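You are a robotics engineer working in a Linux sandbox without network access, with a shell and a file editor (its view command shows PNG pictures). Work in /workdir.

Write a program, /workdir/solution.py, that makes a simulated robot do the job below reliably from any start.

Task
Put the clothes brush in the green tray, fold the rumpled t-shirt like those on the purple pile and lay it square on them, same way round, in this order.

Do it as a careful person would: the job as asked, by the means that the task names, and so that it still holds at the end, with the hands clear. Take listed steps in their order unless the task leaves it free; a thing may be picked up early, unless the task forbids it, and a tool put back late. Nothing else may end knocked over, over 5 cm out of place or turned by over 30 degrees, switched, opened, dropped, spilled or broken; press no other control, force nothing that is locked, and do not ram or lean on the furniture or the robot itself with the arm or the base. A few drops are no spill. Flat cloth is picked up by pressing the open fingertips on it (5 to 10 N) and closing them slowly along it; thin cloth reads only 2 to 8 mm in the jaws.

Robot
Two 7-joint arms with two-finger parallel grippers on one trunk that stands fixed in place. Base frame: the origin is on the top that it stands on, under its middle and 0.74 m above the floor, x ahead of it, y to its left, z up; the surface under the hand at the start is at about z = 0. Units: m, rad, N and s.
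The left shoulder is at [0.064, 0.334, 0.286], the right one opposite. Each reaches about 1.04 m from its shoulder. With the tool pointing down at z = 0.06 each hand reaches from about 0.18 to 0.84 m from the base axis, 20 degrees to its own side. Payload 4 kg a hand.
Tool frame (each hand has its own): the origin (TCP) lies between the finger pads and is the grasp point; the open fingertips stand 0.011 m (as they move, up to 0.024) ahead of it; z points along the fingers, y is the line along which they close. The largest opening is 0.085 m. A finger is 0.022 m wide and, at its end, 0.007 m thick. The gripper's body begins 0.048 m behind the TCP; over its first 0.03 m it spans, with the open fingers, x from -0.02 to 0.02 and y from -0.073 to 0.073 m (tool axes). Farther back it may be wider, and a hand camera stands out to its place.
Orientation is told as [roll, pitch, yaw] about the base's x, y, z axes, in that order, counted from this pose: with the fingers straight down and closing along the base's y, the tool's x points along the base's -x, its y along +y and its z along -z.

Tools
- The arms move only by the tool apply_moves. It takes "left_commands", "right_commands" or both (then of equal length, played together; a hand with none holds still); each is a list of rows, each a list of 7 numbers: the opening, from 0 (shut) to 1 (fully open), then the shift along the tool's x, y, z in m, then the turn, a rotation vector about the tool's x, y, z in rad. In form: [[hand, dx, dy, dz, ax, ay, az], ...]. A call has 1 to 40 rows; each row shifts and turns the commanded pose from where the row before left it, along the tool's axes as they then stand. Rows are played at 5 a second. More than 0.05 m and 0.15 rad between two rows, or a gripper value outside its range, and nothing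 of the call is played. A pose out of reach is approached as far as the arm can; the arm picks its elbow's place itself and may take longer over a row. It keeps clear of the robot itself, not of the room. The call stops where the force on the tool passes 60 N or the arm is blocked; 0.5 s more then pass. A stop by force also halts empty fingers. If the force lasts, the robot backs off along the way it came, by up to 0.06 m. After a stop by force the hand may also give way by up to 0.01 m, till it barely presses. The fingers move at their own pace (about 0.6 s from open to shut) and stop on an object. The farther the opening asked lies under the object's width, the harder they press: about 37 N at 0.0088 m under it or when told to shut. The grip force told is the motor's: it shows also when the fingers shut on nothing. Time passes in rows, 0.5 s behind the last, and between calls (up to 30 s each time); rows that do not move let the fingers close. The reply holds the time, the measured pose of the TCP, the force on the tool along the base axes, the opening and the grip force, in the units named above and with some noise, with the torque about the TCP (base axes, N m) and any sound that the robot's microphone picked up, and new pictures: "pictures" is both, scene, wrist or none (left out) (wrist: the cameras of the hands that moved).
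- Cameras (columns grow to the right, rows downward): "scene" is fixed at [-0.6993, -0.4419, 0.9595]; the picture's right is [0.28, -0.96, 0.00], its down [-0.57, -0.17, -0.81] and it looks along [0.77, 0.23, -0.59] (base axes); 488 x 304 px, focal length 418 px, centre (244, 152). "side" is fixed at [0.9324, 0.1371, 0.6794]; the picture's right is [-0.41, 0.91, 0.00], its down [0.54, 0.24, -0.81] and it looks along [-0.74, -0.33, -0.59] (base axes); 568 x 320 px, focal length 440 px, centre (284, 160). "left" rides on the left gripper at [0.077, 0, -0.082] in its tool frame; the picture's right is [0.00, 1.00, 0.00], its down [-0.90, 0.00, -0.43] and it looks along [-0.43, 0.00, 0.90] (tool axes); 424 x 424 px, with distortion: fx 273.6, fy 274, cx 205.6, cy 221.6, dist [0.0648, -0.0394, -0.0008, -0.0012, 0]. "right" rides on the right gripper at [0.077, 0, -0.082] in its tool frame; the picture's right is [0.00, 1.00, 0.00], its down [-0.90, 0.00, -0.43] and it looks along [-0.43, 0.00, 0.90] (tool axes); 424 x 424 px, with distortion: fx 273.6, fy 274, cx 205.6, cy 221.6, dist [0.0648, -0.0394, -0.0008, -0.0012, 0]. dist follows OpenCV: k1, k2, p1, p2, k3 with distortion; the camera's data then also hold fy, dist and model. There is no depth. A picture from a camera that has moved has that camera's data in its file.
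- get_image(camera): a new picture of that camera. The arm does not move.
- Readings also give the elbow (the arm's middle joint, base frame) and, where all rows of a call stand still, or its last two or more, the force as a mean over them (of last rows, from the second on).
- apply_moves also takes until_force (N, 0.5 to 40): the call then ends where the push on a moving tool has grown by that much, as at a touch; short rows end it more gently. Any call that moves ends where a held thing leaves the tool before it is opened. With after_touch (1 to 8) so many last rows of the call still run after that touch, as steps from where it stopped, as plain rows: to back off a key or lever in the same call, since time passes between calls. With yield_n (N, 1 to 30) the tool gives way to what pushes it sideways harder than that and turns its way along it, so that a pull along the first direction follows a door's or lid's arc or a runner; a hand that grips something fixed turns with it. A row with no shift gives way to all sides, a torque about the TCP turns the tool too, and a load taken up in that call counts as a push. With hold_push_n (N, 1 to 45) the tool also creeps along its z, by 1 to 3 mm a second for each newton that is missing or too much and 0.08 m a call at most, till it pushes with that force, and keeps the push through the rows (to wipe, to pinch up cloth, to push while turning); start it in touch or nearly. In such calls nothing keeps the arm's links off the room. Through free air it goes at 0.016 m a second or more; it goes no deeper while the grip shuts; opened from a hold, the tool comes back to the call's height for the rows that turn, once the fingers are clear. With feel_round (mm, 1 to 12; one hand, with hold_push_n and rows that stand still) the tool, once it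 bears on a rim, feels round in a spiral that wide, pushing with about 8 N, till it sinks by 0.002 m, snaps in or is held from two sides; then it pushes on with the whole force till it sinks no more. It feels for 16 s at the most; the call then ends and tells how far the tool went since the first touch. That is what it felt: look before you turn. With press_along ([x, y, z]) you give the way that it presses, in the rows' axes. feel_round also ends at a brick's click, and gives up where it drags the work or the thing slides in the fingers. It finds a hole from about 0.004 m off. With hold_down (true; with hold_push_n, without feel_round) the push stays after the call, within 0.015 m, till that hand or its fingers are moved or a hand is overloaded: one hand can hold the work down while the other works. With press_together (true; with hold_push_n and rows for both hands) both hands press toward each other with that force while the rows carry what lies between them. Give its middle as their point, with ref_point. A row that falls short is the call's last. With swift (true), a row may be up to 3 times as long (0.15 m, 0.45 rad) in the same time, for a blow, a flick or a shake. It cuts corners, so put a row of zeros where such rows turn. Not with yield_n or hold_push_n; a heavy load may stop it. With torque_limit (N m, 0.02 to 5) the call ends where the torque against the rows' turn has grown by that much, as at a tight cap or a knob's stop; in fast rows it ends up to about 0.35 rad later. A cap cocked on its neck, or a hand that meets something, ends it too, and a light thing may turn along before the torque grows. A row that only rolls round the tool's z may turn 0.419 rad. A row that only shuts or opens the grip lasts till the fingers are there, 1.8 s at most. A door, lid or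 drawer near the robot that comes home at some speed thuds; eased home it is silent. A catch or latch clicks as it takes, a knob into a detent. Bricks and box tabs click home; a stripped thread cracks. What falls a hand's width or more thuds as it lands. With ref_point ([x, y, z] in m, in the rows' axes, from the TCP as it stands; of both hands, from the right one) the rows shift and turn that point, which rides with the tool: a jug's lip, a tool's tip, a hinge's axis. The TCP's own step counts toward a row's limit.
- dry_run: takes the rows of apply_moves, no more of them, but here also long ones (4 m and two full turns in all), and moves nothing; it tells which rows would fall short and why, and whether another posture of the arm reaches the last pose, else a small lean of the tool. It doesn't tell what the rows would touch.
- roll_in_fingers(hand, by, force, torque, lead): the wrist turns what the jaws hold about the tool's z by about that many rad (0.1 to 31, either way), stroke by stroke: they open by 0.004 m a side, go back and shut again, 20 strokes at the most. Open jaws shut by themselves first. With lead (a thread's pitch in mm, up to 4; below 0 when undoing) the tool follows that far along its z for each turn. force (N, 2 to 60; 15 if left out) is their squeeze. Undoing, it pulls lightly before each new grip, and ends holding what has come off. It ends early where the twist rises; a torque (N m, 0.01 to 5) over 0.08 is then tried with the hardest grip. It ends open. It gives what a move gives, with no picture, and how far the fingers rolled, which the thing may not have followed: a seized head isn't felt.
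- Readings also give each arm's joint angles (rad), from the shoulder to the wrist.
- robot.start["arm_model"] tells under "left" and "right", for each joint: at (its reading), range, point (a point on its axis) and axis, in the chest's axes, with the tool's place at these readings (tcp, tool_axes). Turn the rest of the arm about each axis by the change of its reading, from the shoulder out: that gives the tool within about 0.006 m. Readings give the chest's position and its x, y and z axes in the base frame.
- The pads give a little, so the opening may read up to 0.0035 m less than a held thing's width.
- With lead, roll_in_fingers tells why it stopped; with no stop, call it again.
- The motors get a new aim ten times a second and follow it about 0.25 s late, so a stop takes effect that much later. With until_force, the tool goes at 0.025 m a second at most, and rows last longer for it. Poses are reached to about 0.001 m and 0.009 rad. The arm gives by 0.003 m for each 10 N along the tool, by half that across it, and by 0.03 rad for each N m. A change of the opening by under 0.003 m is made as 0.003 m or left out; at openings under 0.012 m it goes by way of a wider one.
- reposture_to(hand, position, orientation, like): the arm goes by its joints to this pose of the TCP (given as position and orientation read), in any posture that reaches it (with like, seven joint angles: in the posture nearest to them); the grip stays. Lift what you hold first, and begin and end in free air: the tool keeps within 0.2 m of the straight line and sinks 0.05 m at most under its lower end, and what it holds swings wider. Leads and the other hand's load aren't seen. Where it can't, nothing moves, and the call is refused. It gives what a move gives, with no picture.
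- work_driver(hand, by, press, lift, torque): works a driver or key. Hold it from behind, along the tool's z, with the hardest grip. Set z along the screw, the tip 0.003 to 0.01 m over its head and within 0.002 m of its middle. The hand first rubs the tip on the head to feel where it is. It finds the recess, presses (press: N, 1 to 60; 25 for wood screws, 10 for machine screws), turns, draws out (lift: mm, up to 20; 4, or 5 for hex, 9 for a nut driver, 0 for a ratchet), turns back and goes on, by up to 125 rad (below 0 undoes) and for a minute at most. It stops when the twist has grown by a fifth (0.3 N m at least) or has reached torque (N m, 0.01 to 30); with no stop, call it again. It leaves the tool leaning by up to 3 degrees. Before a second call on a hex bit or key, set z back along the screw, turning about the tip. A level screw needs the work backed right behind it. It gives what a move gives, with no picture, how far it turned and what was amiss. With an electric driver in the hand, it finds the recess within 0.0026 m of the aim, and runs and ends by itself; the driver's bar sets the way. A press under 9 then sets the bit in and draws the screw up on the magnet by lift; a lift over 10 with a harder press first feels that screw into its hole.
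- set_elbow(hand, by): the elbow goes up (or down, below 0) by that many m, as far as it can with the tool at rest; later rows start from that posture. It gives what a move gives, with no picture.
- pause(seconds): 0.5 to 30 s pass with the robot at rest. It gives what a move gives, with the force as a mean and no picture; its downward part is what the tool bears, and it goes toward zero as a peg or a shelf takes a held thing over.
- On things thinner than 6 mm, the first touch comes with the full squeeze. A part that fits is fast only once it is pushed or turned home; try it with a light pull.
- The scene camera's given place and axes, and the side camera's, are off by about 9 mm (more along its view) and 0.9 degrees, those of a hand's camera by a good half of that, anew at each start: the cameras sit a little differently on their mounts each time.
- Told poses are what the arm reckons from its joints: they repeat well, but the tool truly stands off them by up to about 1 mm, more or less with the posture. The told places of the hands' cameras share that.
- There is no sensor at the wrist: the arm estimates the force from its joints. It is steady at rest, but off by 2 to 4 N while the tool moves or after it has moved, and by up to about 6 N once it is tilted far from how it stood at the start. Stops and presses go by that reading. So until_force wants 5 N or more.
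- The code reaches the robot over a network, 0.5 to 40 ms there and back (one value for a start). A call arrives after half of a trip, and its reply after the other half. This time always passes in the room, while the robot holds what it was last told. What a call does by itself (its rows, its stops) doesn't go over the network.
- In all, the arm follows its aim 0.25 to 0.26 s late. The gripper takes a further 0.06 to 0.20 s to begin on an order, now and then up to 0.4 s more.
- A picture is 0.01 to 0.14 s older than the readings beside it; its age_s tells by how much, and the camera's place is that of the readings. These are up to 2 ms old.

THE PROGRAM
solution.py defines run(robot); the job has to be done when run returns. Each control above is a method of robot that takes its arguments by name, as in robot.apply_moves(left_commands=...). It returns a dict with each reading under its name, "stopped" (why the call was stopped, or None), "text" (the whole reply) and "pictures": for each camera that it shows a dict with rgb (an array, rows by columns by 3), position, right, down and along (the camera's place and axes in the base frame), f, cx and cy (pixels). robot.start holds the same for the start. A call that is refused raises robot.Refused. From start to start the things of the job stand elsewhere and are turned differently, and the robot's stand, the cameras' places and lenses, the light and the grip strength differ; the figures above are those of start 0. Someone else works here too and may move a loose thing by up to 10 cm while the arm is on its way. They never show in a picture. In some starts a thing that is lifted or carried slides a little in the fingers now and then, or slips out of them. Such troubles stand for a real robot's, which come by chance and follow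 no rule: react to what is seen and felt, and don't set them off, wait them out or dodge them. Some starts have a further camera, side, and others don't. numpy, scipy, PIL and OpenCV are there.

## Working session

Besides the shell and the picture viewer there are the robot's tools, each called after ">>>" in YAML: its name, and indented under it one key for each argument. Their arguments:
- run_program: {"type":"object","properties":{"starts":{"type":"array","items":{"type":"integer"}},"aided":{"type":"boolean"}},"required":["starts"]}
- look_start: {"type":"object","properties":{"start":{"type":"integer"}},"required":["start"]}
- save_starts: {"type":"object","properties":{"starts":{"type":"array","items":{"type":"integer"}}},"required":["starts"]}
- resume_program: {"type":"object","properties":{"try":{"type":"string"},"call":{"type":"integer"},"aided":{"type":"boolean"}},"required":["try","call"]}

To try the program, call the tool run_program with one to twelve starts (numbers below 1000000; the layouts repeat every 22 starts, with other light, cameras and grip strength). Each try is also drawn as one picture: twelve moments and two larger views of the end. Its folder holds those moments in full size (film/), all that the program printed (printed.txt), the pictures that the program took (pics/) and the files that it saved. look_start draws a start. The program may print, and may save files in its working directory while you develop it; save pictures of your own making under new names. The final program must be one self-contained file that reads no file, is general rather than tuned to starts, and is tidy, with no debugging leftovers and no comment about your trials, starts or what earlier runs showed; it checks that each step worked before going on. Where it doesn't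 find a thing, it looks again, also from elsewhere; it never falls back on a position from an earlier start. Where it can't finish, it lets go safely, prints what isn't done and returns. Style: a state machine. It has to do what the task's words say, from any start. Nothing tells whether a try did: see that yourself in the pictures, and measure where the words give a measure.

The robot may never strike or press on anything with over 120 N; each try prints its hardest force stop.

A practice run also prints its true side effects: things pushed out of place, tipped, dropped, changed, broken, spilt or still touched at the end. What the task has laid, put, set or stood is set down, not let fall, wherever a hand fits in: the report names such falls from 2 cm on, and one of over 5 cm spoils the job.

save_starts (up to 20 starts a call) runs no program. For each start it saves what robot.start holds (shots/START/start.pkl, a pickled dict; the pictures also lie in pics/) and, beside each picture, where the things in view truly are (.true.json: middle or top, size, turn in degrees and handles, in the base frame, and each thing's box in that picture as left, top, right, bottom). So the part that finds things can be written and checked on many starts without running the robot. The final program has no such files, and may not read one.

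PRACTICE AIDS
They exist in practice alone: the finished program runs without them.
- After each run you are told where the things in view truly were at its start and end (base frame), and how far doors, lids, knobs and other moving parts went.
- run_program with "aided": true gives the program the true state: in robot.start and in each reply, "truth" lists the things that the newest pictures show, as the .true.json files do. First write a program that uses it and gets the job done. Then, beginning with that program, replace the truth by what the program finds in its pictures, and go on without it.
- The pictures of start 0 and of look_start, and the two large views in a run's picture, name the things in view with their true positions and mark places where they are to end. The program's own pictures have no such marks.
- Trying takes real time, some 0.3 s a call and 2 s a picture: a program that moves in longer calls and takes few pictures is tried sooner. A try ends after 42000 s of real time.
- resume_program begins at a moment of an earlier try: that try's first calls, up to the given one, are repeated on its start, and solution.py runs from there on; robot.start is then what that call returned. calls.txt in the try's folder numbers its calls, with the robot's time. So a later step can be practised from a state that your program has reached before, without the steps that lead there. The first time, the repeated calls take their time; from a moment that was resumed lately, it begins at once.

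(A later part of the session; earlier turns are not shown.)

View /workdir/tmp/m236.png

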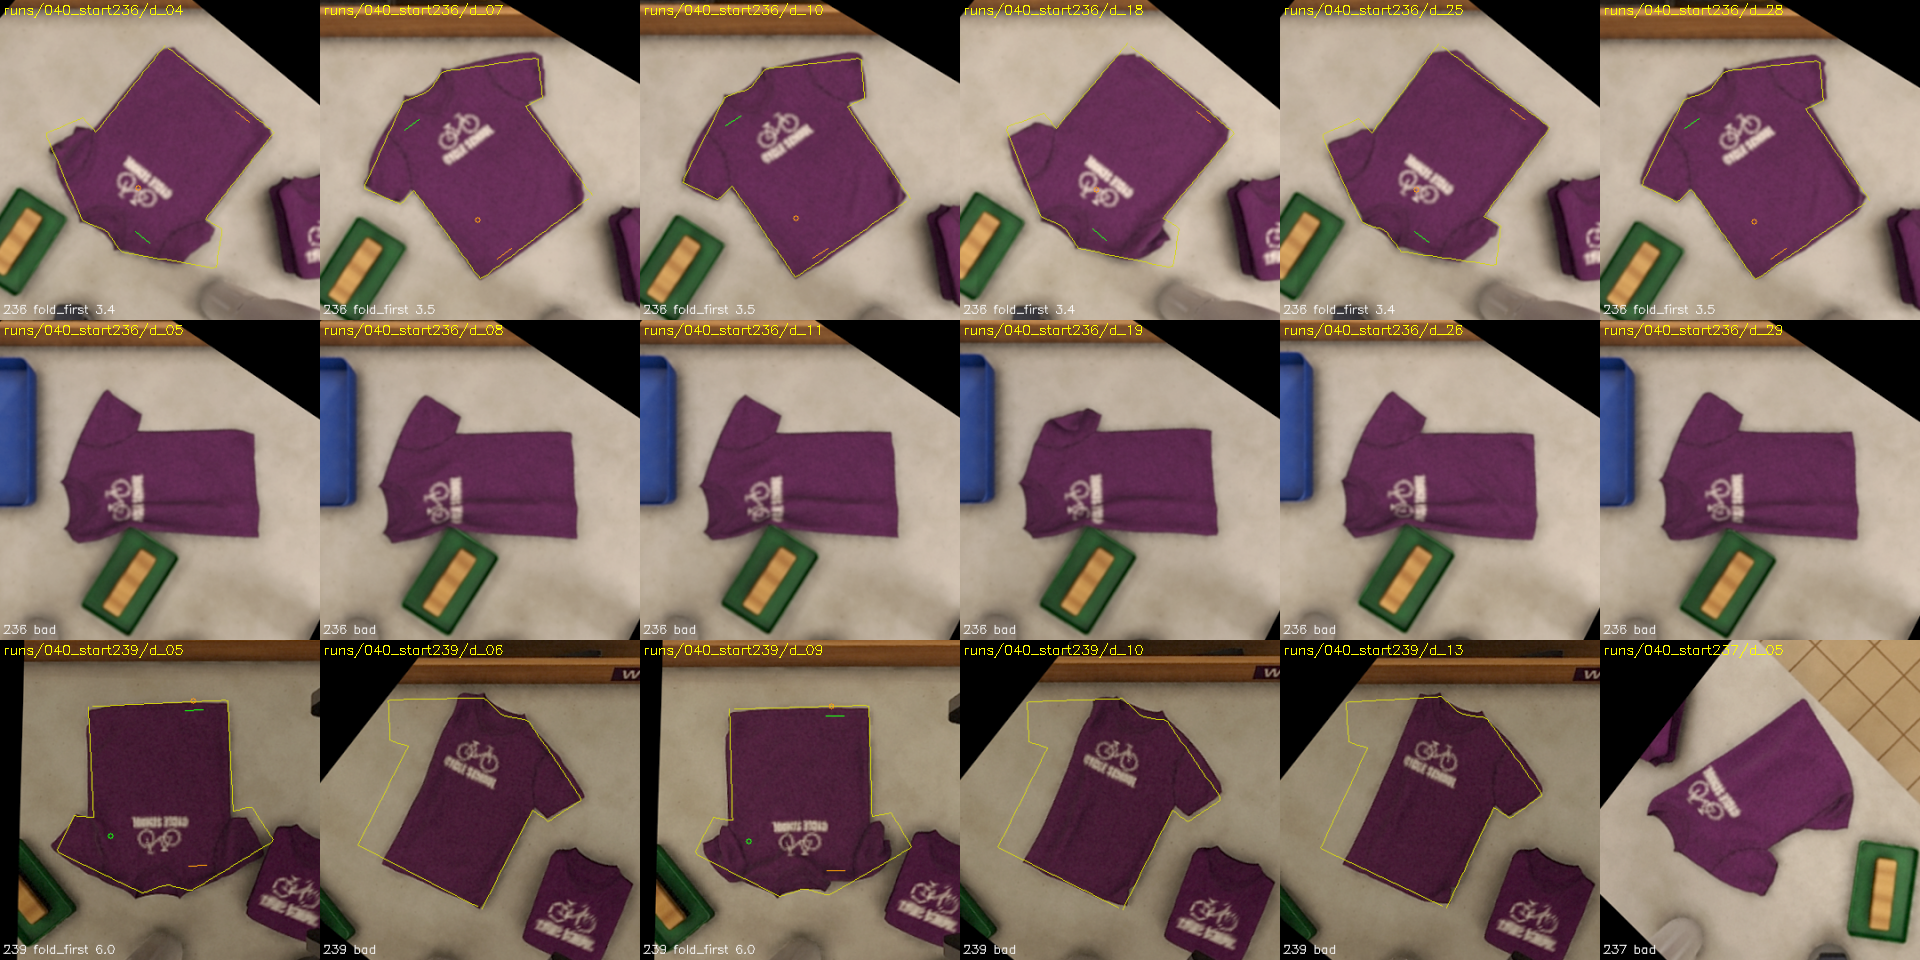

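```bash
cd /workdir; cat dev/src/45_paths.py dev/src/50_plans.py
```

```text
# ----------------------------------------------------------------------------- paths for pinching and carrying

TIP = 0.021  # the nearly shut fingertips stand so far ahead of the TCP
HINGE = 0.025  # hanging cloth bends so far beyond the middle of the pinch
ON_CLOTH, HOVER = 0.002, 0.11  # heights of the fingertips
SWEEP = 0.03  # the opened fingers stroke so far on, to flatten the pleat that they held
UNFIT = 50.0
# The twists, and the tilts (splay + i pitch), from which the poses of a path are chosen.
NEAT_POSES = np.array([0, np.pi]), np.add.outer(np.arange(-8, 9) * 0.13, 1j * np.arange(-4, 5) * 0.2).ravel()
LOOSE_POSES = np.arange(20) * np.pi / 10, np.concatenate(
    [[0]] + [size * np.exp(2j * np.pi * np.arange(count) / count) for size, count in ((0.2, 6), (0.42, 8), (0.66, 8))])


@dataclass
class Plan:
    """Each hand's positions and axes: above its pinch, at it, and so on to the release, the sweep and above that."""
    cost: float = UNFIT
    paths: dict = None
    lands: np.ndarray = None  # points where the cloth will lie
    lay: int = None  # which of the possible lays it is

    def part(self, rows):
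        return {hand: (positions[rows], axes[rows]) for hand, (positions, axes) in self.paths.items()}

    def widened(self, by):
        """The same plan with the hands so much farther apart."""
        shift = xyz(unit(flat(self.paths["left"][0] - self.paths["right"][0])) * by / 2, 0)
        return replace(self, paths={hand: (positions + SIDE[hand] * shift, axes)
                                    for hand, (positions, axes) in self.paths.items()})


def cheapest(plans):
    return min([Plan(), *plans], key=lambda plan: plan.cost)


class Ways:
    """The poses that a hand may have at each row of a track, and the best path through them.

    A row has the fingertips' x, y and z, and the angle along which the jaws should close. The tool may
    twist about the vertical, splay about the line of closing, and pitch about the pinched ridge.
    In `neat` work it only pitches, as the other two turns would wring the cloth.
    On top of that, the pinch is tipped towards each row's `toe` by its length, and the cloth with it.
    """

    def __init__(self, site, hand, track, neat, toe):
        twist, tilt = (values.ravel() for values in np.meshgrid(*(NEAT_POSES if neat else LOOSE_POSES)))
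        yaw = track[:, 3:] + np.pi / 2 + twist
        tilt = tilt + (not neat) * easy_lean(hand, flat(track), track[:, 2] + TIP)[:, None] / np.exp(1j * yaw)
        skewed = np.abs(tilt[1].imag) > 0.15
        tilt[1] = tilt[1].real  # both fingertips have to meet the table
        splay = tilt.real
        axes = turn_about(2, yaw) @ turn_about(0, tilt.imag) @ tool_axes(0.0, splay + 0j)
        self.axes = Rotation.from_rotvec(xyz(toe / 1j, 0)).as_matrix()[:, None] @ axes
        self.positions = track[:, None, :3] + TIP / 4 * (axes - 3 * self.axes)[..., 2]
        self.positions[..., 2] += (TIP * np.cos(splay) + FINGER_WIDTH * np.abs(np.sin(splay))) / 2
        self.positions -= neat * xyz(HINGE * np.sin(tilt.imag) * 1j * np.exp(1j * yaw), 0)
        self.positions[[0, -1]] -= xyz(HOVER * flat(self.axes[[0, -1], ..., 2]), 0)  # it comes and goes lengthwise
        joints, strain = posture(hand, self.positions, self.axes)
        self.balls = np.float32(body(hand, joints, Arms.ELBOW_SLACK))
        gap = site.gap(self.balls)
        weight = np.full((len(track), 1), 1.5 / len(track))
        weight[[1, -3]] = [[1], [0.5]]
        self.cost = (weight * (np.sin(twist) ** 2 + 0.7 * strain + 0.5 * np.abs(tilt) ** 2)
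                     + 0.3 * ramp(gap, 0.02, 0.003) + UNFIT * ((strain > 1.3) | (gap < 0)))
        self.cost[1] += 1.5 * splay[1] ** 2 + UNFIT * (np.abs(splay[1]) > 0.95) + neat * UNFIT * skewed
        joints = np.float32(joints)
        squares = (joints ** 2).sum(-1)
        moves = squares[:-1, :, None] + squares[1:, None] - 2 * joints[:-1] @ joints[1:].transpose(0, 2, 1)
        wringing = (np.abs(np.angle(np.exp(1j * (twist[:, None] - twist))))
                    + (1 if neat else 0.2) * np.abs(splay[:-1, :, None] - splay[1:, None]))
        wringing[[0, -1]] *= 0.1
        self.moves = np.float32(0.25 * moves + UNFIT * (moves > 3) + (20 if neat else 0.8) * wringing)
        self.choose(0 * self.cost)

    def choose(self, extra):
        """Find the cheapest path, with these further costs of the poses."""
        total, came = self.cost[0] + extra[0], []
        for moves, cost in zip(self.moves, (self.cost + extra)[1:]):
            totals = np.float32(total[:, None]) + moves
            came.append(totals.argmin(0))
            total = totals.min(0) + cost
        picks = [total.argmin()]
        for origins in came[::-1]:
            picks.insert(0, origins[picks[0]])
        self.picks = np.arange(len(picks)), np.array(picks)
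        self.total = total.min() - extra[self.picks].sum()


def make_plan(site, tracks, neat, cost=0.0, sweep=SWEEP, toe_in=0.0):
    """Paths along {hand: track}, from pinch to release, that keep the arms clear of everything."""
    ways, heading = {}, unit(sum(flat(track[-1] - track[-2]) for track in tracks.values()))
    swept, above = np.array([*xyz(sweep * heading, 0.004), 0]), np.array([0, 0, HOVER, 0])
    tracks = {hand: np.vstack([track[0] + above, track, track[-1] + swept, track[-1] + swept + above])
              for hand, track in tracks.items()}
    for hand, track in tracks.items():
        inward, lifted = unit(flat(tracks.get(OTHER[hand], track) - track)), (np.arange(len(track)) - 1) / 3
        ways[hand] = Ways(site, hand, track, neat, toe_in * inward * np.clip(lifted, 0, 1))
        if ways[hand].total >= UNFIT:
            return Plan()

    def arm(hand):
        if hand in ways:
            return ways[hand].balls[ways[hand].picks]
        return body(hand, RESTS[hand], Arms.ELBOW_SLACK)[None]

    def nearness(gap):
        return 0.15 * ramp(gap, 0.04, 0.015) + 2 * ramp(gap, 0.018, 0.008)

    for care in (0.1, 0.4, 1.0):
        for hand, way in ways.items():
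            gap = gap_between(way.balls, arm(OTHER[hand])[:, None])
            extra = nearness(gap)
            extra[[0, -1]] += 0.3 * ramp(gap[[0, -1]], 0.09, 0.03)
            way.choose(care * extra)
    gap = gap_between(arm("left"), arm("right"))
    cost += sum(way.total for way in ways.values()) + nearness(gap).sum() + UNFIT * (gap.min() < 0.008)
    return Plan(cost, {hand: (way.positions[way.picks], way.axes[way.picks]) for hand, way in ways.items()})


# ----------------------------------------------------------------------------- planning the folds

# The shirt lies face up. Each fold is made by pinching up its crease, so that the flap hangs, and by setting the
# crease down again with the flap beneath. The first side fold also takes the shirt to where it can be stacked
# from, and the cross fold is set down on the pile.
LAY_HEIGHT = 0.012  # of the fingertips, where they let go
TUCK = [(0.155, 0.14), (0.004, LAY_HEIGHT)]  # how a crease is set down: distance behind its place, and height
TAUT = 0.008  # a crease is stretched by so much
CHEST, CHEST_SPAN = 0.224, 0.104  # from the collar to the cross fold, and between the two pinches on it
TOE_IN = 0.3  # these pinches are tipped towards each other, or the hanging side folds would flare
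OVERHANG = 0.03  # the folded shirt first hangs so far over the pile's edge, and is then drawn up
HARDEST_FOLD = 20.0  # a plan that costs more is not worth trying


def plan_second_fold(site, foot, yoke, side):
    """Fold a side under where the shirt lies."""
    up = unit(yoke - foot)
    outward = side * up / 1j
    inward, height, taut = through([(0, ON_CLOTH, 0)] + [(*key, TAUT / 2) for key in TUCK], [4, 4]).T
    tracks = [np.column_stack([xyz(point - inward * outward + taut * away, height), np.angle(outward) + 0 * height])
              for point, away in ((foot, -up), (yoke, up))]
    return cheapest(make_plan(site, dict(zip(hands, tracks)), neat=True) for hands in (HANDS, HANDS[::-1]))


def plan_stack(site, start, up, skew=0.0):
    """Lift the strip by its cross fold, carry it to the pile's collar end, and draw it on to the pile.

    The path makes up for the `skew` with which the shirt is expected to land.
    """
    along, hang = site.pile.along * np.exp(-1j * skew), CHEST - 0.02
    end = site.pile.centre - site.pile.along * (PILE_LENGTH / 2 - 0.028)  # the cross fold rolls out when it is let go
    top, brink, low = PILE_HEIGHT + hang + 0.03, PILE_HEIGHT + hang - OVERHANG, PILE_HEIGHT + 0.022
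    keys = [(start, ON_CLOTH / 2), (start, 0.7 * hang), (start, top), (end + (hang + 0.035) * along, top),
            (end + (hang + 0.035) * along, brink + 0.005), (end + (hang - 0.02) * along, brink),
            (end + 0.015 * along, low + 0.006), (end, low)]
    best = Plan()
    for way in (1, -1):
        first, last = np.angle(way * up), np.angle(way * along)
        early = np.clip(last - first, -0.55, 0.55)
        angles = [first, first + early / 2, first + early] + [last] * 5
        x, y, height, angle = through([(point.real, point.imag, z, turn) for (point, z), turn in zip(keys, angles)],
                                      [2, 2, 6, 1, 1, 4, 1]).T
        across = 0.5j * (CHEST_SPAN + TAUT / 2 * (height > ON_CLOTH)) * np.exp(1j * angle)
        tracks = {hand: np.column_stack([xyz(x + 1j * y + SIDE[hand] * across, height), angle]) for hand in HANDS}
        for toe_in, cost in ((TOE_IN, 0.0), (TOE_IN / 3, 4.0)):
            if cost + 2 < best.cost:
                best = cheapest([best, make_plan(site, tracks, neat=True, cost=cost, sweep=0, toe_in=toe_in)])
    return best


def plan_pats(site):
    """Touch the stacked shirt with one hand's open fingers: on its sleeves, its middle and its cross fold."""
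    pile = site.pile
    spots = xyz(pile.centre + pile.along * np.array([0.04, 0.012, -0.09]), PILE_HEIGHT + 0.006)
    track = np.column_stack([spots, np.full(len(spots), np.angle(1j * pile.along))])
    return cheapest(make_plan(site, {hand: track}, neat=True, sweep=0) for hand in HANDS)


# ----------------------------------------------------------------------------- planning where to lay the shirt

DRAG = 0.055  # cloth that is laid down is pulled this much farther, to smooth it
LIFT_ROWS = 5


def crowding(left, right):
    """The cost of the arms' nearness, with the hands above these points."""
    apart = np.minimum(off_segment(left, BASE["right"], right), off_segment(right, BASE["left"], left))
    crossed = ((cross(left - BASE["left"], BASE["right"] - BASE["left"])
                * cross(left - BASE["left"], right - BASE["left"]) < 0)
               & (cross(right - BASE["right"], BASE["left"] - BASE["right"])
                  * cross(right - BASE["right"], left - BASE["right"]) < 0))
    return ramp(apart, 0.22, 0.135) + 9 * crossed


def elbowing(left, right):
    """The same for points so near each other that the tools have to lean apart."""
    middle = (left + right) / 2
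    natural = unit(unit(BASE["left"] - middle) - unit(BASE["right"] - middle))
    reach = np.maximum(np.abs(left - BASE["left"]), np.abs(right - BASE["right"]))
    return ramp(reach, 0.6, 0.76) + ramp(dot(natural, unit(left - right)), 0.25, -0.15)


def two_hands(site, left, right, nearness=crowding):
    """A rough cost of the hands working at these points of the table."""
    return at(site.ease["left"], left) + at(site.ease["right"], right) + nearness(left, right)


def any_two_hands(site, *stops, nearness=crowding):
    """The same for pairs of points in turn, whichever hand takes which."""
    return np.min([np.max([two_hands(site, *pair[::way], nearness) for pair in stops], 0) for way in (1, -1)], 0)


def stretching(left, right):
    """A rough cost of the hands reaching a crease, along which alone their tools can lean."""
    offsets = np.array([left - BASE["left"], right - BASE["right"]]) / unit(left - right)
    return ramp(np.hypot(offsets.imag, np.maximum(np.abs(offsets.real) - 0.27, 0)), 0.66, 0.69).sum(0)


def aloft(site, hand, point):
    """A rough cost of a hand being high above a point."""
    reach = np.abs(point - BASE[hand])
    return (ramp(reach, 0.78, 0.93) + ramp(reach, 0.24, 0.15) + ramp(off_segment(0, BASE[hand], point), 0.2, 0.12)
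            + ramp(off_segment(BASE[OTHER[hand]], BASE[hand], point), 0.26, 0.16)
            + ramp(at(site.tall, point), 0.08, 0.05))


def finishing_cost(site, spread, side):
    """A rough cost of folding this side and stacking a shirt whose own points `spread` takes to the table."""
    crease, pile = np.array([hold_point("foot", side), hold_point("yoke", side)]), site.pile
    pair = np.array([0.5, -0.5]) * CHEST_SPAN
    at_pile = np.array([max(elbowing(*(pile.centre + pile.along * (end + 1j * way * pair))) for end in (-0.09, 0.14))
                        for way in (1, -1)])
    return (any_two_hands(site, spread(crease), spread(crease - side * TUCK[0][0]))
            + np.min([two_hands(site, *spread(1j * (NECK.imag - CHEST) - way * pair), elbowing) + extra
                      for way, extra in zip((1, -1), at_pile - at_pile.min())], 0))


class Lays:
    """The places where cloth that hangs from the hands could be laid, and what they cost.

    `shape` has points of the laid cloth: x from the right hand to the left one, y behind the hands.
    Cloth that is `folding` hangs from a crease.
    """

    def __init__(self, site, hands, span, shape, folding=False):
        self.site, self.span, self.shape, self.folding = site, span, shape, folding
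        self.length = shape.imag.max()
        self.rear = self.length + DRAG + 0.03  # so far behind its place the cloth is let down
        self.end, self.back, side = (values.ravel() for values in np.meshgrid(
            GRID[::4, ::4][site.room[::4, ::4] > 0.02], np.exp(1j * np.arange(40) * np.pi / 20), (1, -1)[:len(hands)]))
        self.line = self.back / (1j * side)
        self.cost = 0.6 * sum(at(site.ease[hand], self.place(SIDE[hand] * span / 2)) for hand in hands)
        self.keep(self.cost < 3)
        stops = {hand: self.place(SIDE[hand] * span / 2 + 1j * np.linspace(0, self.rear, 7)) for hand in hands}
        for hand in hands:
            skimmed = self.place(SIDE[hand] * span / 2 + 1j * np.linspace(0.015 - SWEEP, DRAG + 0.04, 5))
            self.cost += 0.6 * aloft(site, hand, stops[hand][1:]).max(0)
            self.cost += ramp(at(site.room, skimmed).min(0), 0.05, 0.02)
        if len(hands) == 2:
            self.cost += 0.6 * crowding(**stops)[[0, -1]].sum(0)
        self.keep(self.cost < 4)
        for room, shift, weight, most in ((site.room, 0, 1.0, 0.03), (site.clear, 1j * (DRAG + 0.015), 0.5, 0.07)):
            room = at(room, self.place(shape + shift))
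            cramped = ramp(room, 0.035, 0.0)
            self.cost += weight * (0.5 * cramped.max(0) + 3 * cramped.mean(0))
            self.keep(room.min(0) > -most)
        self.keep(np.argsort(self.cost)[:30000 if folding else 8000])

    def keep(self, which):
        self.end, self.back, self.line, self.cost = (values[which] for values in
                                                     (self.end, self.back, self.line, self.cost))

    def place(self, points):
        """Where each lay takes these points of the shape."""
        return self.end + np.multiply.outer(np.real(points), self.line) + np.multiply.outer(np.imag(points), self.back)

    def unlike(self, k):
        """How far each lay is from this one."""
        turned = np.abs(self.back - self.back[k]) + np.abs(self.line - self.line[k])
        return np.abs(self.end - self.end[k]) + 0.15 * turned

    def tracks(self, k, grips, middle):
        """Lift the cloth until it hangs, carry it over, and pull it down along the table."""
        points, low = [grip.point for grip in grips.values()], min(grip.height for grip in grips.values())
        centre, first_line = np.mean(points), points[0] - points[-1]
        start, finish = np.angle(first_line / 1j), np.angle(self.line[k] / 1j)
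        top = self.length + 0.07
        # The way down: distance behind the place, height, and the rows that lead there.
        descent = [(self.rear, top, 7), (self.rear - 0.01, self.length + 0.02, 1)]
        if self.folding:
            span = abs(first_line) + TAUT
            descent += [(DRAG + 0.175, 0.16, 2), (*TUCK[0], 2), (*TUCK[1], 4)]
        else:
            span = self.span
            descent += [(DRAG + 0.09, 0.09, 4), (DRAG + 0.035, 0.035, 2), (0.035, 0.03, 2), (0.015, LAY_HEIGHT, 1)]
        keys = [(centre, low, start, abs(first_line), 1), ((centre + middle) / 2, top + low, start, span, 0)]
        keys += [(self.end[k] + behind * self.back[k], height, finish, span, 0) for behind, height, _ in descent]
        x, y, height, angle, width, twisted = through([(point.real, point.imag, *rest) for point, *rest in keys],
                                                      [LIFT_ROWS] + [rows for _, _, rows in descent]).T
        tracks = {}
        for hand, grip in grips.items():
            point = x + 1j * y + SIDE[hand] * 0.5j * width * np.exp(1j * angle)
            closing = angle if len(grips) == 2 else np.unwrap(np.angle(point - BASE[hand]))
            twist = np.angle((grip.closing / np.exp(1j * closing[0])) ** 2) / 2
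            tracks[hand] = np.column_stack([xyz(point, height), closing + twist * (twisted if len(grips) == 2 else 1)])
        return tracks

    def plan(self, grips, middle, outlook, tries=6):
        """The best plan from these grips, counting the cost of the work to come after each lay."""
        cost, best = self.cost + outlook, Plan()
        for hand, grip in grips.items():
            over = self.place(SIDE[hand] * self.span / 2 + 1j * self.rear)
            cost += 0.3 * aloft(self.site, hand, np.linspace((grip.point + middle) / 2, over, 6)[1:-1]).max(0)
        for _ in range(tries):
            if not len(cost) or cost.min() + 1 > best.cost:
                break
            k = cost.argmin()
            plan = make_plan(self.site, self.tracks(k, grips, middle), self.folding, cost[k])
            best = cheapest([best, replace(plan, lands=self.place(self.shape)[:, k], lay=k)])
            cost[self.unlike(k) < (0.01 if self.folding else 0.12)] = np.inf
        return best


def plan_draw_out(site, middle, grips):
    """Lift the shirt by one of these grips and lay it out as a strip."""
    strip = spaced(np.array([0, 0.08 + 0.2j, 0.06 + 0.38j, 0.52j, -0.06 + 0.38j, -0.08 + 0.2j]), 24)
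    best = Plan()
    for hand in HANDS:
        lays = Lays(site, [hand], 0.0, strip)
        outlook = np.mean([any_two_hands(site, lays.place(np.array([0.02j, end]))) for end in (0.42j, 0.5j)], 0)
        for grip in sorted(grips, key=lambda grip: grip.doubt):
            if aloft(site, hand, grip.point) < 4 and grip.doubt + 1 < best.cost:
                best = cheapest([best, lays.plan({hand: grip}, middle, outlook + grip.doubt, tries=3)])
    return best


def plan_open_strip(site, cloth, ends):
    """Lift a strip by both ends, so that it unrolls, and lay it out."""
    sail = spaced(np.array([0.25, 0.2 + 0.18j, 0.08 + 0.3j, -0.08 + 0.3j, -0.2 + 0.18j, -0.25]), 30)
    lays = Lays(site, HANDS, abs(ends[0].point - ends[1].point) + 0.03, np.append(sail, 0.55 * sail + 0.05j))
    outlook = np.mean([np.minimum(*(extra + any_two_hands(site, lays.place(sided(np.array([end, 0.07 + 0.27j]), side)))
                                    for end, extra in ((0.24, 0), (-0.24, 1)))) for side in (1, -1)], 0)
    return cheapest(lays.plan(dict(zip(HANDS, grips)), cloth.middle, outlook) for grips in (ends, ends[::-1])
                    if two_hands(site, grips[0].point, grips[1].point) < 9)


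# The ways to hang the shirt: the left and the right hand's hold, and the chance that it then lies flat.
HANGS = {((left, side), (right, side if left != right else -side)): chance for side in (1, -1)
         for left, right, chance in (("hem", "hem", 0.7), ("hem", "sleeve", 0.5), ("sleeve", "hem", 0.5),
                                     ("shoulder", "shoulder", 0.3), ("sleeve", "sleeve", 0))}
TURNED_OVER = 0.45  # the share of that chance that is left if the lay also turns the shirt over
# The ways to hang it for the first side fold.
FOLDS = [((left, side), (right, side)) for side in (1, -1) for left, right in (("foot", "yoke"), ("yoke", "foot"))]


class Strategy:
    """Looks several lays ahead, to get the shirt flat and face up, and then to where it can be stacked from."""

    ONE_MORE, HOPELESS, REHEARSALS = 3.0, 40.0, 12

    def __init__(self, site):
        self.site, self.lays = site, {}
        self.rest = {fold: self.rehearse(fold) for fold in FOLDS}  # the cost of the work that follows each lay
        self.gain = {}  # what is saved of it by the chance of the shirt lying flat
        self.retake, self.finish, self.down, self.axis = {}, {}, {}, {}
        for hang in HANGS:
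            spread = self.spreader(hang)
            holds = {other: spread(np.array([hold_point(*hold) for hold in other])) for other in (*HANGS, *FOLDS)}
            self.down[hang], self.axis[hang] = self.face_down(spread), spread(np.array([0.03j, MIDDLE]))
            self.retake[hang] = {other: two_hands(site, *holds[other]) for other in HANGS}
            self.finish[hang] = 99 * self.down[hang] + np.min(
                [two_hands(site, *holds[fold]) + stretching(*holds[fold]) + self.lowest(fold, self.rest[fold])
                 for fold in FOLDS], 0)
        self.weigh()
        self.confirm()

    def has_room(self):
        """Whether there is any place to fold the shirt in and to stack it from."""
        return min(self.lowest(fold, self.rest[fold]) for fold in FOLDS) < self.HOPELESS

    def weigh(self):
        """Work out the costs that follow each lay, from those of finishing after it."""
        best = dict.fromkeys(HANGS, (self.HOPELESS, self.HOPELESS))  # from face down, and from face up
        for _ in range(12):
            for hang, chance in HANGS.items():
                rest = self.ONE_MORE + np.min([self.retake[hang][other] + np.where(self.down[hang], *best[other])
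                                               for other in HANGS], 0)
                self.rest[hang], self.gain[hang] = rest, chance * np.maximum(rest - self.finish[hang], 0)
                best[hang] = [self.lowest(hang, rest - share * self.gain[hang]) for share in (TURNED_OVER, 1)]

    def confirm(self):
        """Plan the first fold from the most promising places, and correct the rough costs by it."""
        tried, nothing = dict.fromkeys(HANGS, 0), np.zeros(GRID.shape, bool)
        for _ in range(3 * self.REHEARSALS):
            costs = {hang: self.lays[self.kind(hang)].cost + self.rest[hang] - self.gain[hang]
                     + 99 * (self.gain[hang] < 0.5) + tried[hang] for hang in HANGS}
            hang = min(HANGS, key=lambda hang: costs[hang].min(initial=np.inf))
            if costs[hang].min(initial=np.inf) > self.HOPELESS:
                return
            k = costs[hang].argmin()
            lie = self.outcome(hang, k)[0]
            plan = self.plan_first_fold(Cloth(drawn(lie.spread(OUTLINE)), nothing, nothing), {1: lie, -1: lie})[1]
            self.learn(lie, plan.cost - 2)
            for other in HANGS:
                tried[other] += 99 * self.likeness(other, lie) ** 4 + 2 * self.likeness(other, lie)

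    def likeness(self, hang, lie):
        """Near 1 for the lays of this hang that leave the shirt in this lie."""
        return np.exp(-(np.abs(self.axis[hang] - lie.spread(np.array([[0.03j], [MIDDLE]]))).max(0) / 0.05) ** 2)

    def learn(self, lie, cost):
        """Note what finishing costs from this lie."""
        for hang in HANGS:
            self.finish[hang] += self.likeness(hang, lie) * np.maximum(min(cost, self.HOPELESS) - self.finish[hang], 0)
        self.weigh()

    @staticmethod
    def kind(hang):
        return hang[0][0], hang[1][0]

    @staticmethod
    def face_down(spread):
        middle, across, up = spread(MIDDLE + np.array([0, 0.01, 0.01j]))
        return cross(across - middle, up - middle) < 0

    def lowest(self, hang, outlook):
        return (self.lays[self.kind(hang)].cost + outlook).min(initial=self.HOPELESS)

    def spreader(self, hang):
        """The function that takes points of the face-up shirt to where each lay of this hang puts them."""
        left, right = (hold_point(*hold) for hold in hang)

        def hanging(own):
            point = (own - (left + right) / 2) / unit(left - right)
            return point.real + 1j * np.abs(point.imag)

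        if self.kind(hang) not in self.lays:
            outline = spaced(OUTLINE, 36)
            shape = hanging(np.concatenate([OUTLINE, outline, MIDDLE + 0.55 * (outline[::2] - MIDDLE),
                                            np.linspace(left, right, 6)]))
            if hang[0][0] == hang[1][0]:
                shape = np.clip(shape.real, -0.195, 0.195) + 1j * shape.imag  # loose sleeves need little room
            self.lays[self.kind(hang)] = Lays(self.site, HANDS, abs(left - right), shape, hang in FOLDS)
        return lambda own: self.lays[self.kind(hang)].place(hanging(own))

    def rehearse(self, fold):
        """Plan what follows the most promising lays of a first fold; return its cost, which is UNFIT for the rest."""
        spread, side = self.spreader(fold), -fold[0][1]
        lays = self.lays[self.kind(fold)]
        foot, yoke, chest, collar = spread(np.array([hold_point("foot", side), hold_point("yoke", side),
                                                     1j * (NECK.imag - CHEST), THROAT]))
        estimate = lays.cost + finishing_cost(self.site, spread, side) + 99 * self.face_down(spread)
        outlook = np.full(len(estimate), UNFIT)
        for _ in range(self.REHEARSALS):
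            if estimate.min(initial=UNFIT) > self.HOPELESS / 2 or (outlook < 3).sum() >= 4:
                break
            k = estimate.argmin()
            cost = plan_stack(self.site, chest[k], unit(collar[k] - chest[k])).cost
            if cost < HARDEST_FOLD:
                outlook[k] = 0.6 * (cost + plan_second_fold(self.site, foot[k], yoke[k], side).cost)
            apart = lays.unlike(k)
            estimate += 4 * min(outlook[k] / 6, 2) * np.exp(-(apart / 0.12) ** 2) + 99 * (apart < 0.05)
        return outlook

    def plan_first_fold(self, cloth, ready):
        """Of the {side: lie} that are ready, the side to fold first, and its plan."""
        options = []
        for fold in FOLDS:
            side = fold[0][1]
            if side in ready:
                grips = [cloth.crease_grips(ready[side], side)[name] for name, _ in fold]
                if two_hands(self.site, grips[0].point, grips[1].point) < 12:
                    lays = self.lays[self.kind(fold)]
                    options.append((side, lays.plan(dict(zip(HANDS, grips)), cloth.middle, self.rest[fold], tries=4)))
        return min(options, key=lambda option: option[1].cost, default=(0, Plan()))

    def plan_hang(self, cloth, lie, face, recent):
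        """The next hang and its plan; hangs like the `recent` ones are the less likely to help."""
        options, best = [], (None, Plan())
        for hang in HANGS:
            grips = cloth.hold_grip(lie, *hang), cloth.hold_grip(lie, *hang[::-1])
            repeats = [set(self.kind(hang)) == set(self.kind(other)) for other in recent]
            if all(grips) and abs(grips[0].point - grips[1].point) > 0.08 and sum(repeats[-2:]) < 2:
                mirrored = tuple((name, -side) for name, side in hang)
                opens = lie.falls_open(*(hold_point(*hold) for hold in hang))
                outlook = ((1 + face) / 2 * (self.rest[hang] - opens * self.gain[hang])
                           + (1 - face) / 2 * (self.rest[mirrored] - opens * TURNED_OVER * self.gain[mirrored])
                           + 2 * (not opens) + 0.8 * sum(repeats[-3:]) + sum(repeats[-1:])
                           + 0.5 * two_hands(self.site, grips[0].point, grips[1].point)
                           + grips[0].doubt + grips[1].doubt)
                lays = self.lays[self.kind(hang)]
                options.append(((lays.cost + outlook).min(initial=UNFIT), hang, lays, grips, outlook))
        for estimate, hang, lays, grips, outlook in sorted(options, key=lambda option: option[0]):
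            if estimate + 1 < best[1].cost:
                plan = lays.plan(dict(zip(HANDS, grips)), cloth.middle, outlook)
                best = (hang, plan) if plan.cost < best[1].cost else best
        return best

    def outcome(self, hang, k):
        """The lie that one lay of this hang should leave, and whether it turns the shirt over."""
        low, middle = self.axis[hang][:, k]
        turn = unit(middle - low) / 1j
        return Lie(middle - turn * MIDDLE, turn), self.down[hang][k]
```

```bash
cd /workdir; grep -n "class Site" -A75 dev/src/*.py | cut -d- -f3- | cut -c1-140; cat tmp/off.py; cat dev/mockall.sh; grep -n "def ramp" -A4 dev/src/10_geometry.py; ls /tmp/sites2.pkl
```

```text
dev/src/30_sight.py:282:class Site:
    """The table top and what stands on it."""

    def __init__(self):
        self.surface = np.zeros(GRID.shape, bool)
        self.furniture, self.tall = np.zeros(GRID.shape), np.ones(GRID.shape)  # distances from them
        self.obstacles = [(self.furniture, FURNITURE_HEIGHT)]
        self.pile = self.tray = self.clear = self.room = self.ease = None

    def chart(self, views):
        """Find the table top, and the furniture on and around it. What stands beyond the table may be tall."""
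        labels = np.array([view.from_above() for view in views])
        seen = (labels != UNSEEN).sum(0)

        def mostly(*kinds):
            return np.isin(labels, kinds).sum(0) > 0.5 * seen

        things = solid(np.isin(labels, (PURPLE, GREEN)).sum(0) > 0.25 * seen, 0.035)
        robot = np.min([np.abs(GRID - point) for point in (0, *BASE.values())], 0) < 0.1
        tops = patches(opened(closed(mostly(TABLE) | things | robot, 0.015), 0.03), 0.2)
        bare = opened(mostly(TABLE), 0.015) & (tops[0] if tops else False)
        if area(bare) < 0.1:
            raise Setback("the table was not found")
        extent = drawn(hull(GRID[bare]))
        self.surface = tops[0] & extent
        furniture = opened(~self.surface & ~(mostly(FLOOR, TABLE) & ~extent), 0.008)
        own_space = np.min([np.abs(GRID - base) for base in BASE.values()], 0) < 0.42
        beyond = (outside(extent) > 0.06) & (outside(opened(furniture & (seen > 0), 0.012)) < 0.1)
        self.furniture, self.tall = outside(furniture), outside(beyond & ~own_space)
        self.obstacles = [(self.furniture, FURNITURE_HEIGHT), (self.tall, 2.0)]

    def within(self, margin=0.03):
        return outside(self.surface) < margin

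    def arrange(self, pile, tray):
        """Note where the pile and the tray stand, and so where cloth may lie and hands may work."""
        self.pile, self.tray = pile, tray
        off_pile, off_tray, edge = outside(pile.mask(0.006)), outside(tray.mask()), -outside(self.surface)
        self.obstacles[2:] = [(off_pile, PILE_HEIGHT), (off_tray, BRUSH_HEIGHT + 0.004)]
        self.clear = np.min([self.furniture, off_pile, off_tray,
                             *(np.abs(GRID - point) - 0.055 for point in (0, *BASE.values()))], 0)
        self.room = np.minimum(self.clear, edge + 0.015)
        cramped = (ramp(self.furniture, 0.11, 0.06) + ramp(off_pile, 0.06, 0.025) + ramp(off_tray, 0.05, 0.02)
                   + ramp(edge, 0.045, 0.015))
        self.ease = {}
        for hand, base in BASE.items():
            reach = np.abs(GRID - base)
            self.ease[hand] = np.minimum(9, cramped + ramp(reach, 0.66, 0.85) + ramp(reach, 0.28, 0.16)
                                         + ramp(off_segment(0, base, GRID), 0.18, 0.115)
                                         + ramp(off_segment(BASE[OTHER[hand]], base, GRID), 0.2, 0.13))

    def gap(self, balls):
        """The least room between an arm and the site, the mast or its own fixed column."""
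        own = gap_between(balls[..., -len(HAND_BALLS):, :], balls[..., :4, :]) - 0.04
        balls = balls[..., 4:, :]
        cells, heights = cell(flat(balls)), balls[..., 2]
        gaps = np.min([np.hypot(np.maximum(distance[cells], 0), np.maximum(heights - height, 0))
                       for distance, height in self.obstacles], 0) - balls[..., 3]
        table = (heights - balls[..., 3])[..., :-FINGER_BALLS]
        return np.min([gaps.min(-1), table.min(-1), gap_between(balls, MAST_BALLS) - 0.01, own], 0)


import glob,pickle,json,sys,time
sys.path.insert(0,'/workdir/dev')
from mont import mont
for f in sorted(glob.glob('/workdir/dev/src/[1-5]*.py')): exec(compile(open(f).read(),f,'exec'))
np.set_printoptions(precision=3,suppress=True,linewidth=200)
def load(s): return pickle.load(open(glob.glob(f'/workdir/runs/00[89]_start{s}/survey.pkl')[0],'rb'))
def truth(s):
    T={}
    for c in('scene','side','left','right'):
        for t in json.load(open(f'/workdir/shots/{s}/pics/000_{c}.true.json'))['things']:
            n=t['name']
            if n.startswith('folded') and t['centre'][2]<0.05: continue
            T.setdefault(n,{}).update(t)
    return T
def toolpose(p):
    y=p['right']; x=-0.902*p['down']-0.431*p['along']; R=np.stack([x,y,np.cross(x,y)],1); return p['position']-R@CAMERA_IN_TOOL,R
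def views(s):
    V=load(s); P=[r['pictures'][h] for h,r in V]; white={h:table_colour([p for p,(g,_) in zip(P[:12],V) if g==h]) for h in HANDS}; out=[]
    for i,(h,r) in enumerate(V):
        o=P[i^1] if i<12 else P[0 if h=='right' else 1]
        balls=np.vstack([body(h,posture(h,*toolpose(P[i]))[0])[:9],body(OTHER[h],posture(OTHER[h],*toolpose(o))[0],0.1),MAST_BALLS])
        out.append(View(P[i],balls,0.085,white[h]))
    return out
def px(z): i=(np.asarray(z)-CORNER)/CELL; return np.int32(np.round(np.stack([i.imag,i.real],-1)))
def poly(im,z,col,closed_=True): cv2.polylines(im,[px(z)],closed_,col,1)
def edge(im,m,col): cv2.drawContours(im,cv2.findContours(m.astype('u1'),cv2.RETR_LIST,cv2.CHAIN_APPROX_NONE)[0],-1,col,1)
def up(im): return np.ascontiguousarray(im[::-1,::-1])
PAL=np.array([(0,0,0),(200,200,200),(90,140,170),(140,30,140),(40,160,40),(0,140,255),(120,60,30)],'u1')
def true_site(s):
    site=Site(); site.__dict__.update(pickle.load(open('/tmp/sites2.pkl','rb'))[s])
    T=truth(s); p=T['folded school t-shirt']; t=T['green tray']; tc=t.get('centre',t.get('top'))
    site.arrange(Box(complex(*p['centre'][:2]),np.exp(1j*np.radians(p['yaw']+90)),.229,.189),Box(complex(*tc[:2]),np.exp(1j*np.radians(t['yaw']+90)),.212,.132)); return site
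def cloth_of(f):
    m,e,h,p,t=pickle.load(open(f,'rb')); u=lambda b:np.unpackbits(b)[:GRID.size].reshape(GRID.shape).astype(bool)
    return Cloth(u(m),u(e),u(h))
def state(run,s,n):
    f=(f'/workdir/runs/{run}_start{s}' if run!='m' else f'/workdir/tmp/m_start{s}')+f'/m_{n:02d}.pkl'; p,t=pickle.load(open(f,'rb'))[3:]
    site=true_site(s%22); site.arrange(Box(**p),Box(**t)); return cloth_of(f),site
#!/bin/bash
printf '%s\n' "$@" | xargs -P2 -n1 env OMP_NUM_THREADS=1 OPENBLAS_NUM_THREADS=1 python3 /workdir/dev/mock.py 2>&1 | cut -c1-400
47:def ramp(value, good, bad):
48-    """A cost that is 0 up to `good` and passes 1 at `bad`."""
49-    return np.clip((value - good) / (bad - good), 0, None) ** 2
50-
51-
/tmp/sites2.pkl
```

```bash
cd /workdir; grep -h "folded " runs/040_*/log.txt | cut -c1-140; cat tmp/t_tall.py | head -30
```

```text
  folded True 1 [93 89 84 86 82] [149 158 157 235 180] y -10 425 print (-0.000,0.275)
  folded True 1 [71 79 75 78 78] [158 154 158 222 203] y -10 426 print (0.005,0.289)
  folded True 1 [99 92 85 77 74] [155 157 154 230 190] y -3 428 print (-0.003,0.287)
  folded True -1 [86 78 78 83 89] [155 157 156 227 214] y -4 420 print (-0.005,0.282)
  folded True -1 [85 79 72 69 72] [157 156 158 246 185] y -11 399 print (0.016,0.291)
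  folded False 1 [77 82 89 97 109] [152 157 157 227 202] y -23 423 print (0.003,0.270)
  folded True 1 [75 71 70 75 82] [158 156 157 234 217] y -8 431 print (-0.005,0.279)
  folded True 1 [99 88 80 78 78] [159 156 155 229 199] y -7 426 print (0.008,0.279)
  folded True -1 [71 67 68 66 64] [141 155 158 246 187] y -2 425 print (0.004,0.273)
  folded True 1 [82 74 78 80 88] [156 158 155 226 198] y -13 427 print (0.002,0.275)
  folded True 1 [102 88 76 67 58] [154 164 155 252 173] y 1 427 print (-0.006,0.275)
  folded True 1 [86 79 78 80 81] [157 157 156 228 206] y -12 427 print (0.005,0.283)
  folded True -1 [99 90 84 81 81] [153 157 157 224 200] y -7 427 print (-0.001,0.282)
  folded True 1 [87 85 85 87 91] [158 157 153 227 200] y -9 434 print (0.008,0.284)
  folded True 1 [86 84 85 87 93] [158 156 155 223 200] y -11 429 print (0.005,0.277)
  folded False -1 [90 89 92 102 103] [157 156 156 227 196] y -12 430 print (-0.008,0.277)
  folded False -1 [89 87 94 105 109] [158 158 156 219 211] y -5 437 print (-0.008,0.281)
  folded False -1 [95 93 94 99 102] [156 156 155 225 200] y -12 428 print (-0.008,0.276)
  folded True -1 [102 96 96 97 97] [155 156 155 220 200] y -13 432 print (-0.012,0.276)
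exec(open('/workdir/tmp/off.py').read())
ims=[]; out={}
for s in range(22):
    V=views(s); site=Site(); site.chart(V[:12]); out[s]=dict(site.__dict__)
    rgb=np.zeros(GRID.shape+(3,),'u1')
    for v in V[:12]:
        k=(v.from_above()!=UNSEEN)&(rgb.sum(-1)==0); rgb[k]=v.from_above(0,v.picture['rgb'])[k][:,::-1]
    edge(rgb,site.tall<0,(0,0,255)); edge(rgb,site.furniture<0,(255,0,0))
    if s in(0,1,2,3,4,10,12,14,19): ims.append(up(rgb))
pickle.dump(out,open('/tmp/sites2.pkl','wb'))
mont(ims,'/workdir/tmp/a.png',3,550,0.7)
```

```bash
cd /workdir; for s in 239 227 238; do echo "--- $s"; grep -A14 "== fold_first" runs/040_start$s/log.txt | grep -v repost | cut -c1-190 | head -$([ $s = 239 ] && echo 42 || echo 12); done
```

```text
--- 239
== fold_first t 292.5
  plan left (0.604,0.258) -> (0.322,0.445) lean 0.13 max 0.81 end 0.42 cost 6.00
  plan right (0.254,0.250) -> (0.626,0.259) lean 0.13 max 0.81 end 0.42 cost 6.00
picture 5 fold_first 6.0
   t304.5 +1.3 r1 n1 l [0.589 0.257 0.134] F[1 -0 1] w39.5 dq[0.0 -0.0 0.0] r [0.271 0.221 0.134] F[0 1 0] w39.5 dq[0.0 -0.0 0.0]  
   t305.8 +1.3 r1 n3 l [0.604 0.258 0.054] F[-0 -2 1] w39.5 dq[0.0 -0.0 0.0] r [0.256 0.250 0.054] F[2 0 0] w39.5 dq[0.0 -0.1 0.1]  
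   t306.9 +1.1 r6 n3 l [0.603 0.258 0.026] F[-1 -0 6] w39.9 dq[0.0 -0.0 0.0] r [0.256 0.250 0.026] F[0 0 3] w39.5 dq[0.0 -0.1 0.1]  
   t309.8 +2.9 r41 n5 l [0.604 0.258 0.028] F[1 -0 4] w3.0 dq[0.0 -0.0 0.0] r [0.255 0.250 0.028] F[1 0 2] w3.4 dq[0.0 -0.1 0.1]  
   t318.3 +8.5 r119 n40 l [0.154 0.117 0.347] F[-1 -3 3] w2.7 dq[0.1 -0.1 -0.0] r [0.460 -0.067 0.350] F[0 1 1] w3.0 dq[-0.3 0.5 -0.2]  
   t320.4 +2.1 r25 n7 l [0.239 0.283 0.170] F[-0 -3 1] w2.7 dq[-0.1 0.1 -0.0] r [0.542 0.097 0.171] F[-0 0 1] w3.0 dq[-0.2 0.4 -0.3]  
   t322.8 +2.4 r31 n9 l [0.322 0.446 0.033] F[-2 -2 2] w2.7 dq[-0.1 0.2 -0.2] r [0.625 0.260 0.033] F[0 -0 2] w3.0 dq[-0.1 0.4 -0.4]  
   t323.9 +1.1 r15 n1 l [0.322 0.446 0.033] F[-2 -2 1] w23.6 dq[-0.1 0.2 -0.2] r [0.625 0.259 0.034] F[2 -1 4] w23.9 dq[-0.1 0.4 -0.4]  
   t325.6 +1.7 r20 n2 l [0.336 0.472 0.037] F[-0 -2 0] w23.6 dq[-0.2 0.2 -0.2] r [0.639 0.286 0.038] F[1 -1 1] w24.3 dq[-0.1 0.4 -0.4]  
--
== fold_first t 343.6
== make_out t 343.6
  fit False 27.9
  fit True 4.2
== spread t 343.6
  plan left (0.238,0.252) -> (0.231,0.508) lean 0.29 max 1.11 end 0.34 cost 15.73
  plan right (0.467,0.034) -> (0.180,0.199) lean 0.00 max 0.87 end 0.20 cost 15.73
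picture 7 spread_hesl 15.7
   t357.6 +1.3 r1 n1 l [0.241 0.226 0.135] F[2 0 1] w39.5 dq[0.0 -0.0 0.0] r [0.467 0.034 0.133] F[1 0 1] w39.9 dq[-0.0 0.0 -0.0]  
   t358.9 +1.3 r1 n4 l [0.239 0.250 0.055] F[0 1 2] w39.5 dq[-0.0 0.0 -0.0] r [0.467 0.034 0.053] F[0 1 0] w39.9 dq[-0.0 0.0 -0.0]  
   t360.1 +1.2 r7 n3 l [0.239 0.250 0.026] F[-0 0 6] w39.9 dq[-0.0 0.1 -0.1] r [0.468 0.034 0.025] F[1 0 4] w40.3 dq[-0.0 0.0 -0.0]  
   t363.6 +3.5 r48 n5 l [0.240 0.250 0.028] F[1 -0 4] w4.2 dq[-0.0 0.1 -0.1] r [0.468 0.035 0.027] F[2 1 4] w2.7 dq[-0.0 0.0 -0.1]  
   t366.0 +2.4 r32 n9 swift l [0.307 0.281 0.546] F[1 -1 1] w4.2 dq[-0.1 0.1 0.0] r [0.492 0.102 0.544] F[1 -1 2] w2.7 dq[-0.0 0.0 -0.0]  
--
== fold_first t 389.5
== make_out t 389.5
  fit False 11.9
  fit True 6.3
== spread t 389.5
  plan left (0.269,0.164) -> (0.271,0.458) lean 0.18 max 0.59 end 0.38 cost 18.89
  plan right (0.512,0.208) -> (0.270,0.219) lean 0.05 max 0.89 end 0.42 cost 18.89
picture 8 spread_shsh 18.9
   t405.4 +1.1 r1 n1 l [0.271 0.186 0.134] F[2 -2 2] w40.7 dq[0.0 -0.0 0.0] r [0.506 0.200 0.134] F[2 1 0] w39.5 dq[0.0 -0.0 0.0]  
   t406.5 +1.1 r1 n3 l [0.271 0.165 0.054] F[-0 -1 1] w40.7 dq[0.0 -0.0 0.0] r [0.511 0.208 0.054] F[0 -0 2] w39.9 dq[0.0 -0.0 0.0]  
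   t407.6 +1.1 r8 n3 l [0.271 0.164 0.026] F[0 -0 6] w40.7 dq[0.0 -0.1 0.1] r [0.512 0.208 0.025] F[1 1 3] w39.9 dq[0.0 -0.0 0.0]  
   t410.5 +2.9 r45 n5 l [0.271 0.165 0.028] F[0 0 4] w3.4 dq[0.0 -0.0 0.1] r [0.512 0.209 0.027] F[0 0 4] w3.4 dq[0.0 -0.0 0.0]  
   t413.4 +2.9 r36 n7 swift l [0.283 0.246 0.457] F[3 0 -0] w3.4 dq[-0.1 0.1 0.0] r [0.460 0.273 0.457] F[2 -1 2] w3.4 dq[0.0 -0.1 0.1]  
--
--- 227
== fold_first t 344.8
  plan left (0.570,-0.088) -> (0.251,-0.212) lean 0.00 max 0.40 end 0.20 cost 5.00
  plan right (0.285,-0.295) -> (0.461,-0.501) lean 0.26 max 0.47 end 0.33 cost 5.00
picture 6 fold_first 5.0
   t356.9 +1.3 r1 n1 l [0.570 -0.088 0.133] F[-2 -0 1] w40.3 dq[0.0 -0.0 0.0] r [0.310 -0.276 0.135] F[1 1 0] w40.0 dq[-0.0 0.0 -0.0]  
   t358.1 +1.2 r1 n3 l [0.570 -0.088 0.053] F[-1 0 2] w40.3 dq[0.0 -0.0 0.0] r [0.287 -0.293 0.055] F[0 0 1] w40.0 dq[0.0 -0.0 0.0]  
   t359.3 +1.2 r6 n3 l [0.570 -0.088 0.025] F[-2 -0 4] w40.9 dq[0.0 -0.0 0.0] r [0.287 -0.294 0.026] F[-1 1 4] w40.0 dq[0.0 -0.0 0.0]  
   t366.3 +7.0 r93 n5 l [0.570 -0.089 0.026] F[-1 -2 3] w5.9 dq[0.0 -0.0 0.0] r [0.288 -0.293 0.027] F[1 2 2] w3.1 dq[0.0 -0.0 0.0]  
   t373.9 +7.6 r90 n35 l [0.404 -0.101 0.170] F[-2 0 -0] w3.6 dq[-0.1 0.1 -0.1] r [0.608 -0.394 0.174] F[0 0 1] w3.1 dq[-0.1 0.1 -0.1]  
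   t376.2 +2.3 r33 n9 l [0.251 -0.212 0.033] F[-3 0 -0] w3.6 dq[-0.0 0.1 -0.1] r [0.461 -0.501 0.035] F[0 1 2] w3.1 dq[0.0 -0.1 0.1]  
   t377.1 +0.9 r10 n1 l [0.251 -0.212 0.032] F[-4 0 1] w23.5 dq[-0.0 0.1 -0.1] r [0.461 -0.501 0.035] F[0 1 2] w24.1 dq[0.0 -0.1 0.1]  
   t378.0 +0.9 r9 n2 l [0.228 -0.230 0.036] F[-1 1 -1] w23.5 dq[-0.0 0.1 -0.1] r [0.437 -0.518 0.039] F[1 -0 1] w24.4 dq[0.1 -0.1 0.1]  
--- 238
== fold_first t 310.4
  plan left (0.469,0.118) -> (0.246,-0.122) lean 0.00 max 0.20 end 0.20 cost 3.33
  plan right (0.229,-0.134) -> (0.582,-0.232) lean 0.26 max 0.65 end 0.33 cost 3.33
picture 5 fold_first 3.3
   t323.8 +1.4 r1 n1 l [0.469 0.118 0.133] F[1 0 2] w40.3 dq[-0.0 0.0 -0.0] r [0.250 -0.112 0.135] F[0 0 0] w39.5 dq[-0.0 0.0 -0.0]  
   t324.9 +1.1 r1 n3 l [0.469 0.119 0.052] F[-0 0 2] w40.3 dq[0.0 -0.0 0.0] r [0.230 -0.132 0.055] F[-0 -1 -1] w39.5 dq[-0.0 0.0 -0.0]  
   t326.1 +1.2 r7 n3 l [0.469 0.118 0.025] F[0 1 6] w40.9 dq[-0.0 0.0 -0.0] r [0.230 -0.132 0.026] F[-1 -1 6] w39.9 dq[-0.0 0.0 -0.0]  
   t333.3 +7.2 r104 n5 l [0.471 0.117 0.027] F[2 -0 5] w4.6 dq[0.0 0.0 -0.0] r [0.230 -0.132 0.028] F[-1 -1 4] w3.5 dq[-0.0 0.0 -0.0]  
   t341.6 +8.3 r109 n39 l [0.304 0.056 0.170] F[1 0 1] w2.8 dq[-0.0 0.0 -0.0] r [0.638 -0.060 0.174] F[-1 -0 -1] w3.2 dq[-0.1 0.2 -0.2]  
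   t343.9 +2.3 r31 n9 l [0.246 -0.123 0.033] F[1 0 3] w2.8 dq[0.0 -0.0 0.0] r [0.583 -0.232 0.036] F[-1 -0 0] w3.2 dq[-0.0 0.1 -0.1]  
   t344.8 +0.9 r12 n1 l [0.245 -0.122 0.033] F[1 -1 2] w24.1 dq[0.0 -0.0 0.0] r [0.583 -0.232 0.035] F[-0 -1 -1] w24.5 dq[-0.0 0.1 -0.1]  
   t345.7 +0.9 r10 n2 l [0.236 -0.151 0.037] F[1 1 2] w24.1 dq[-0.0 0.0 -0.0] r [0.574 -0.261 0.040] F[-0 0 -1] w24.5 dq[-0.0 0.1 -0.1]  
```

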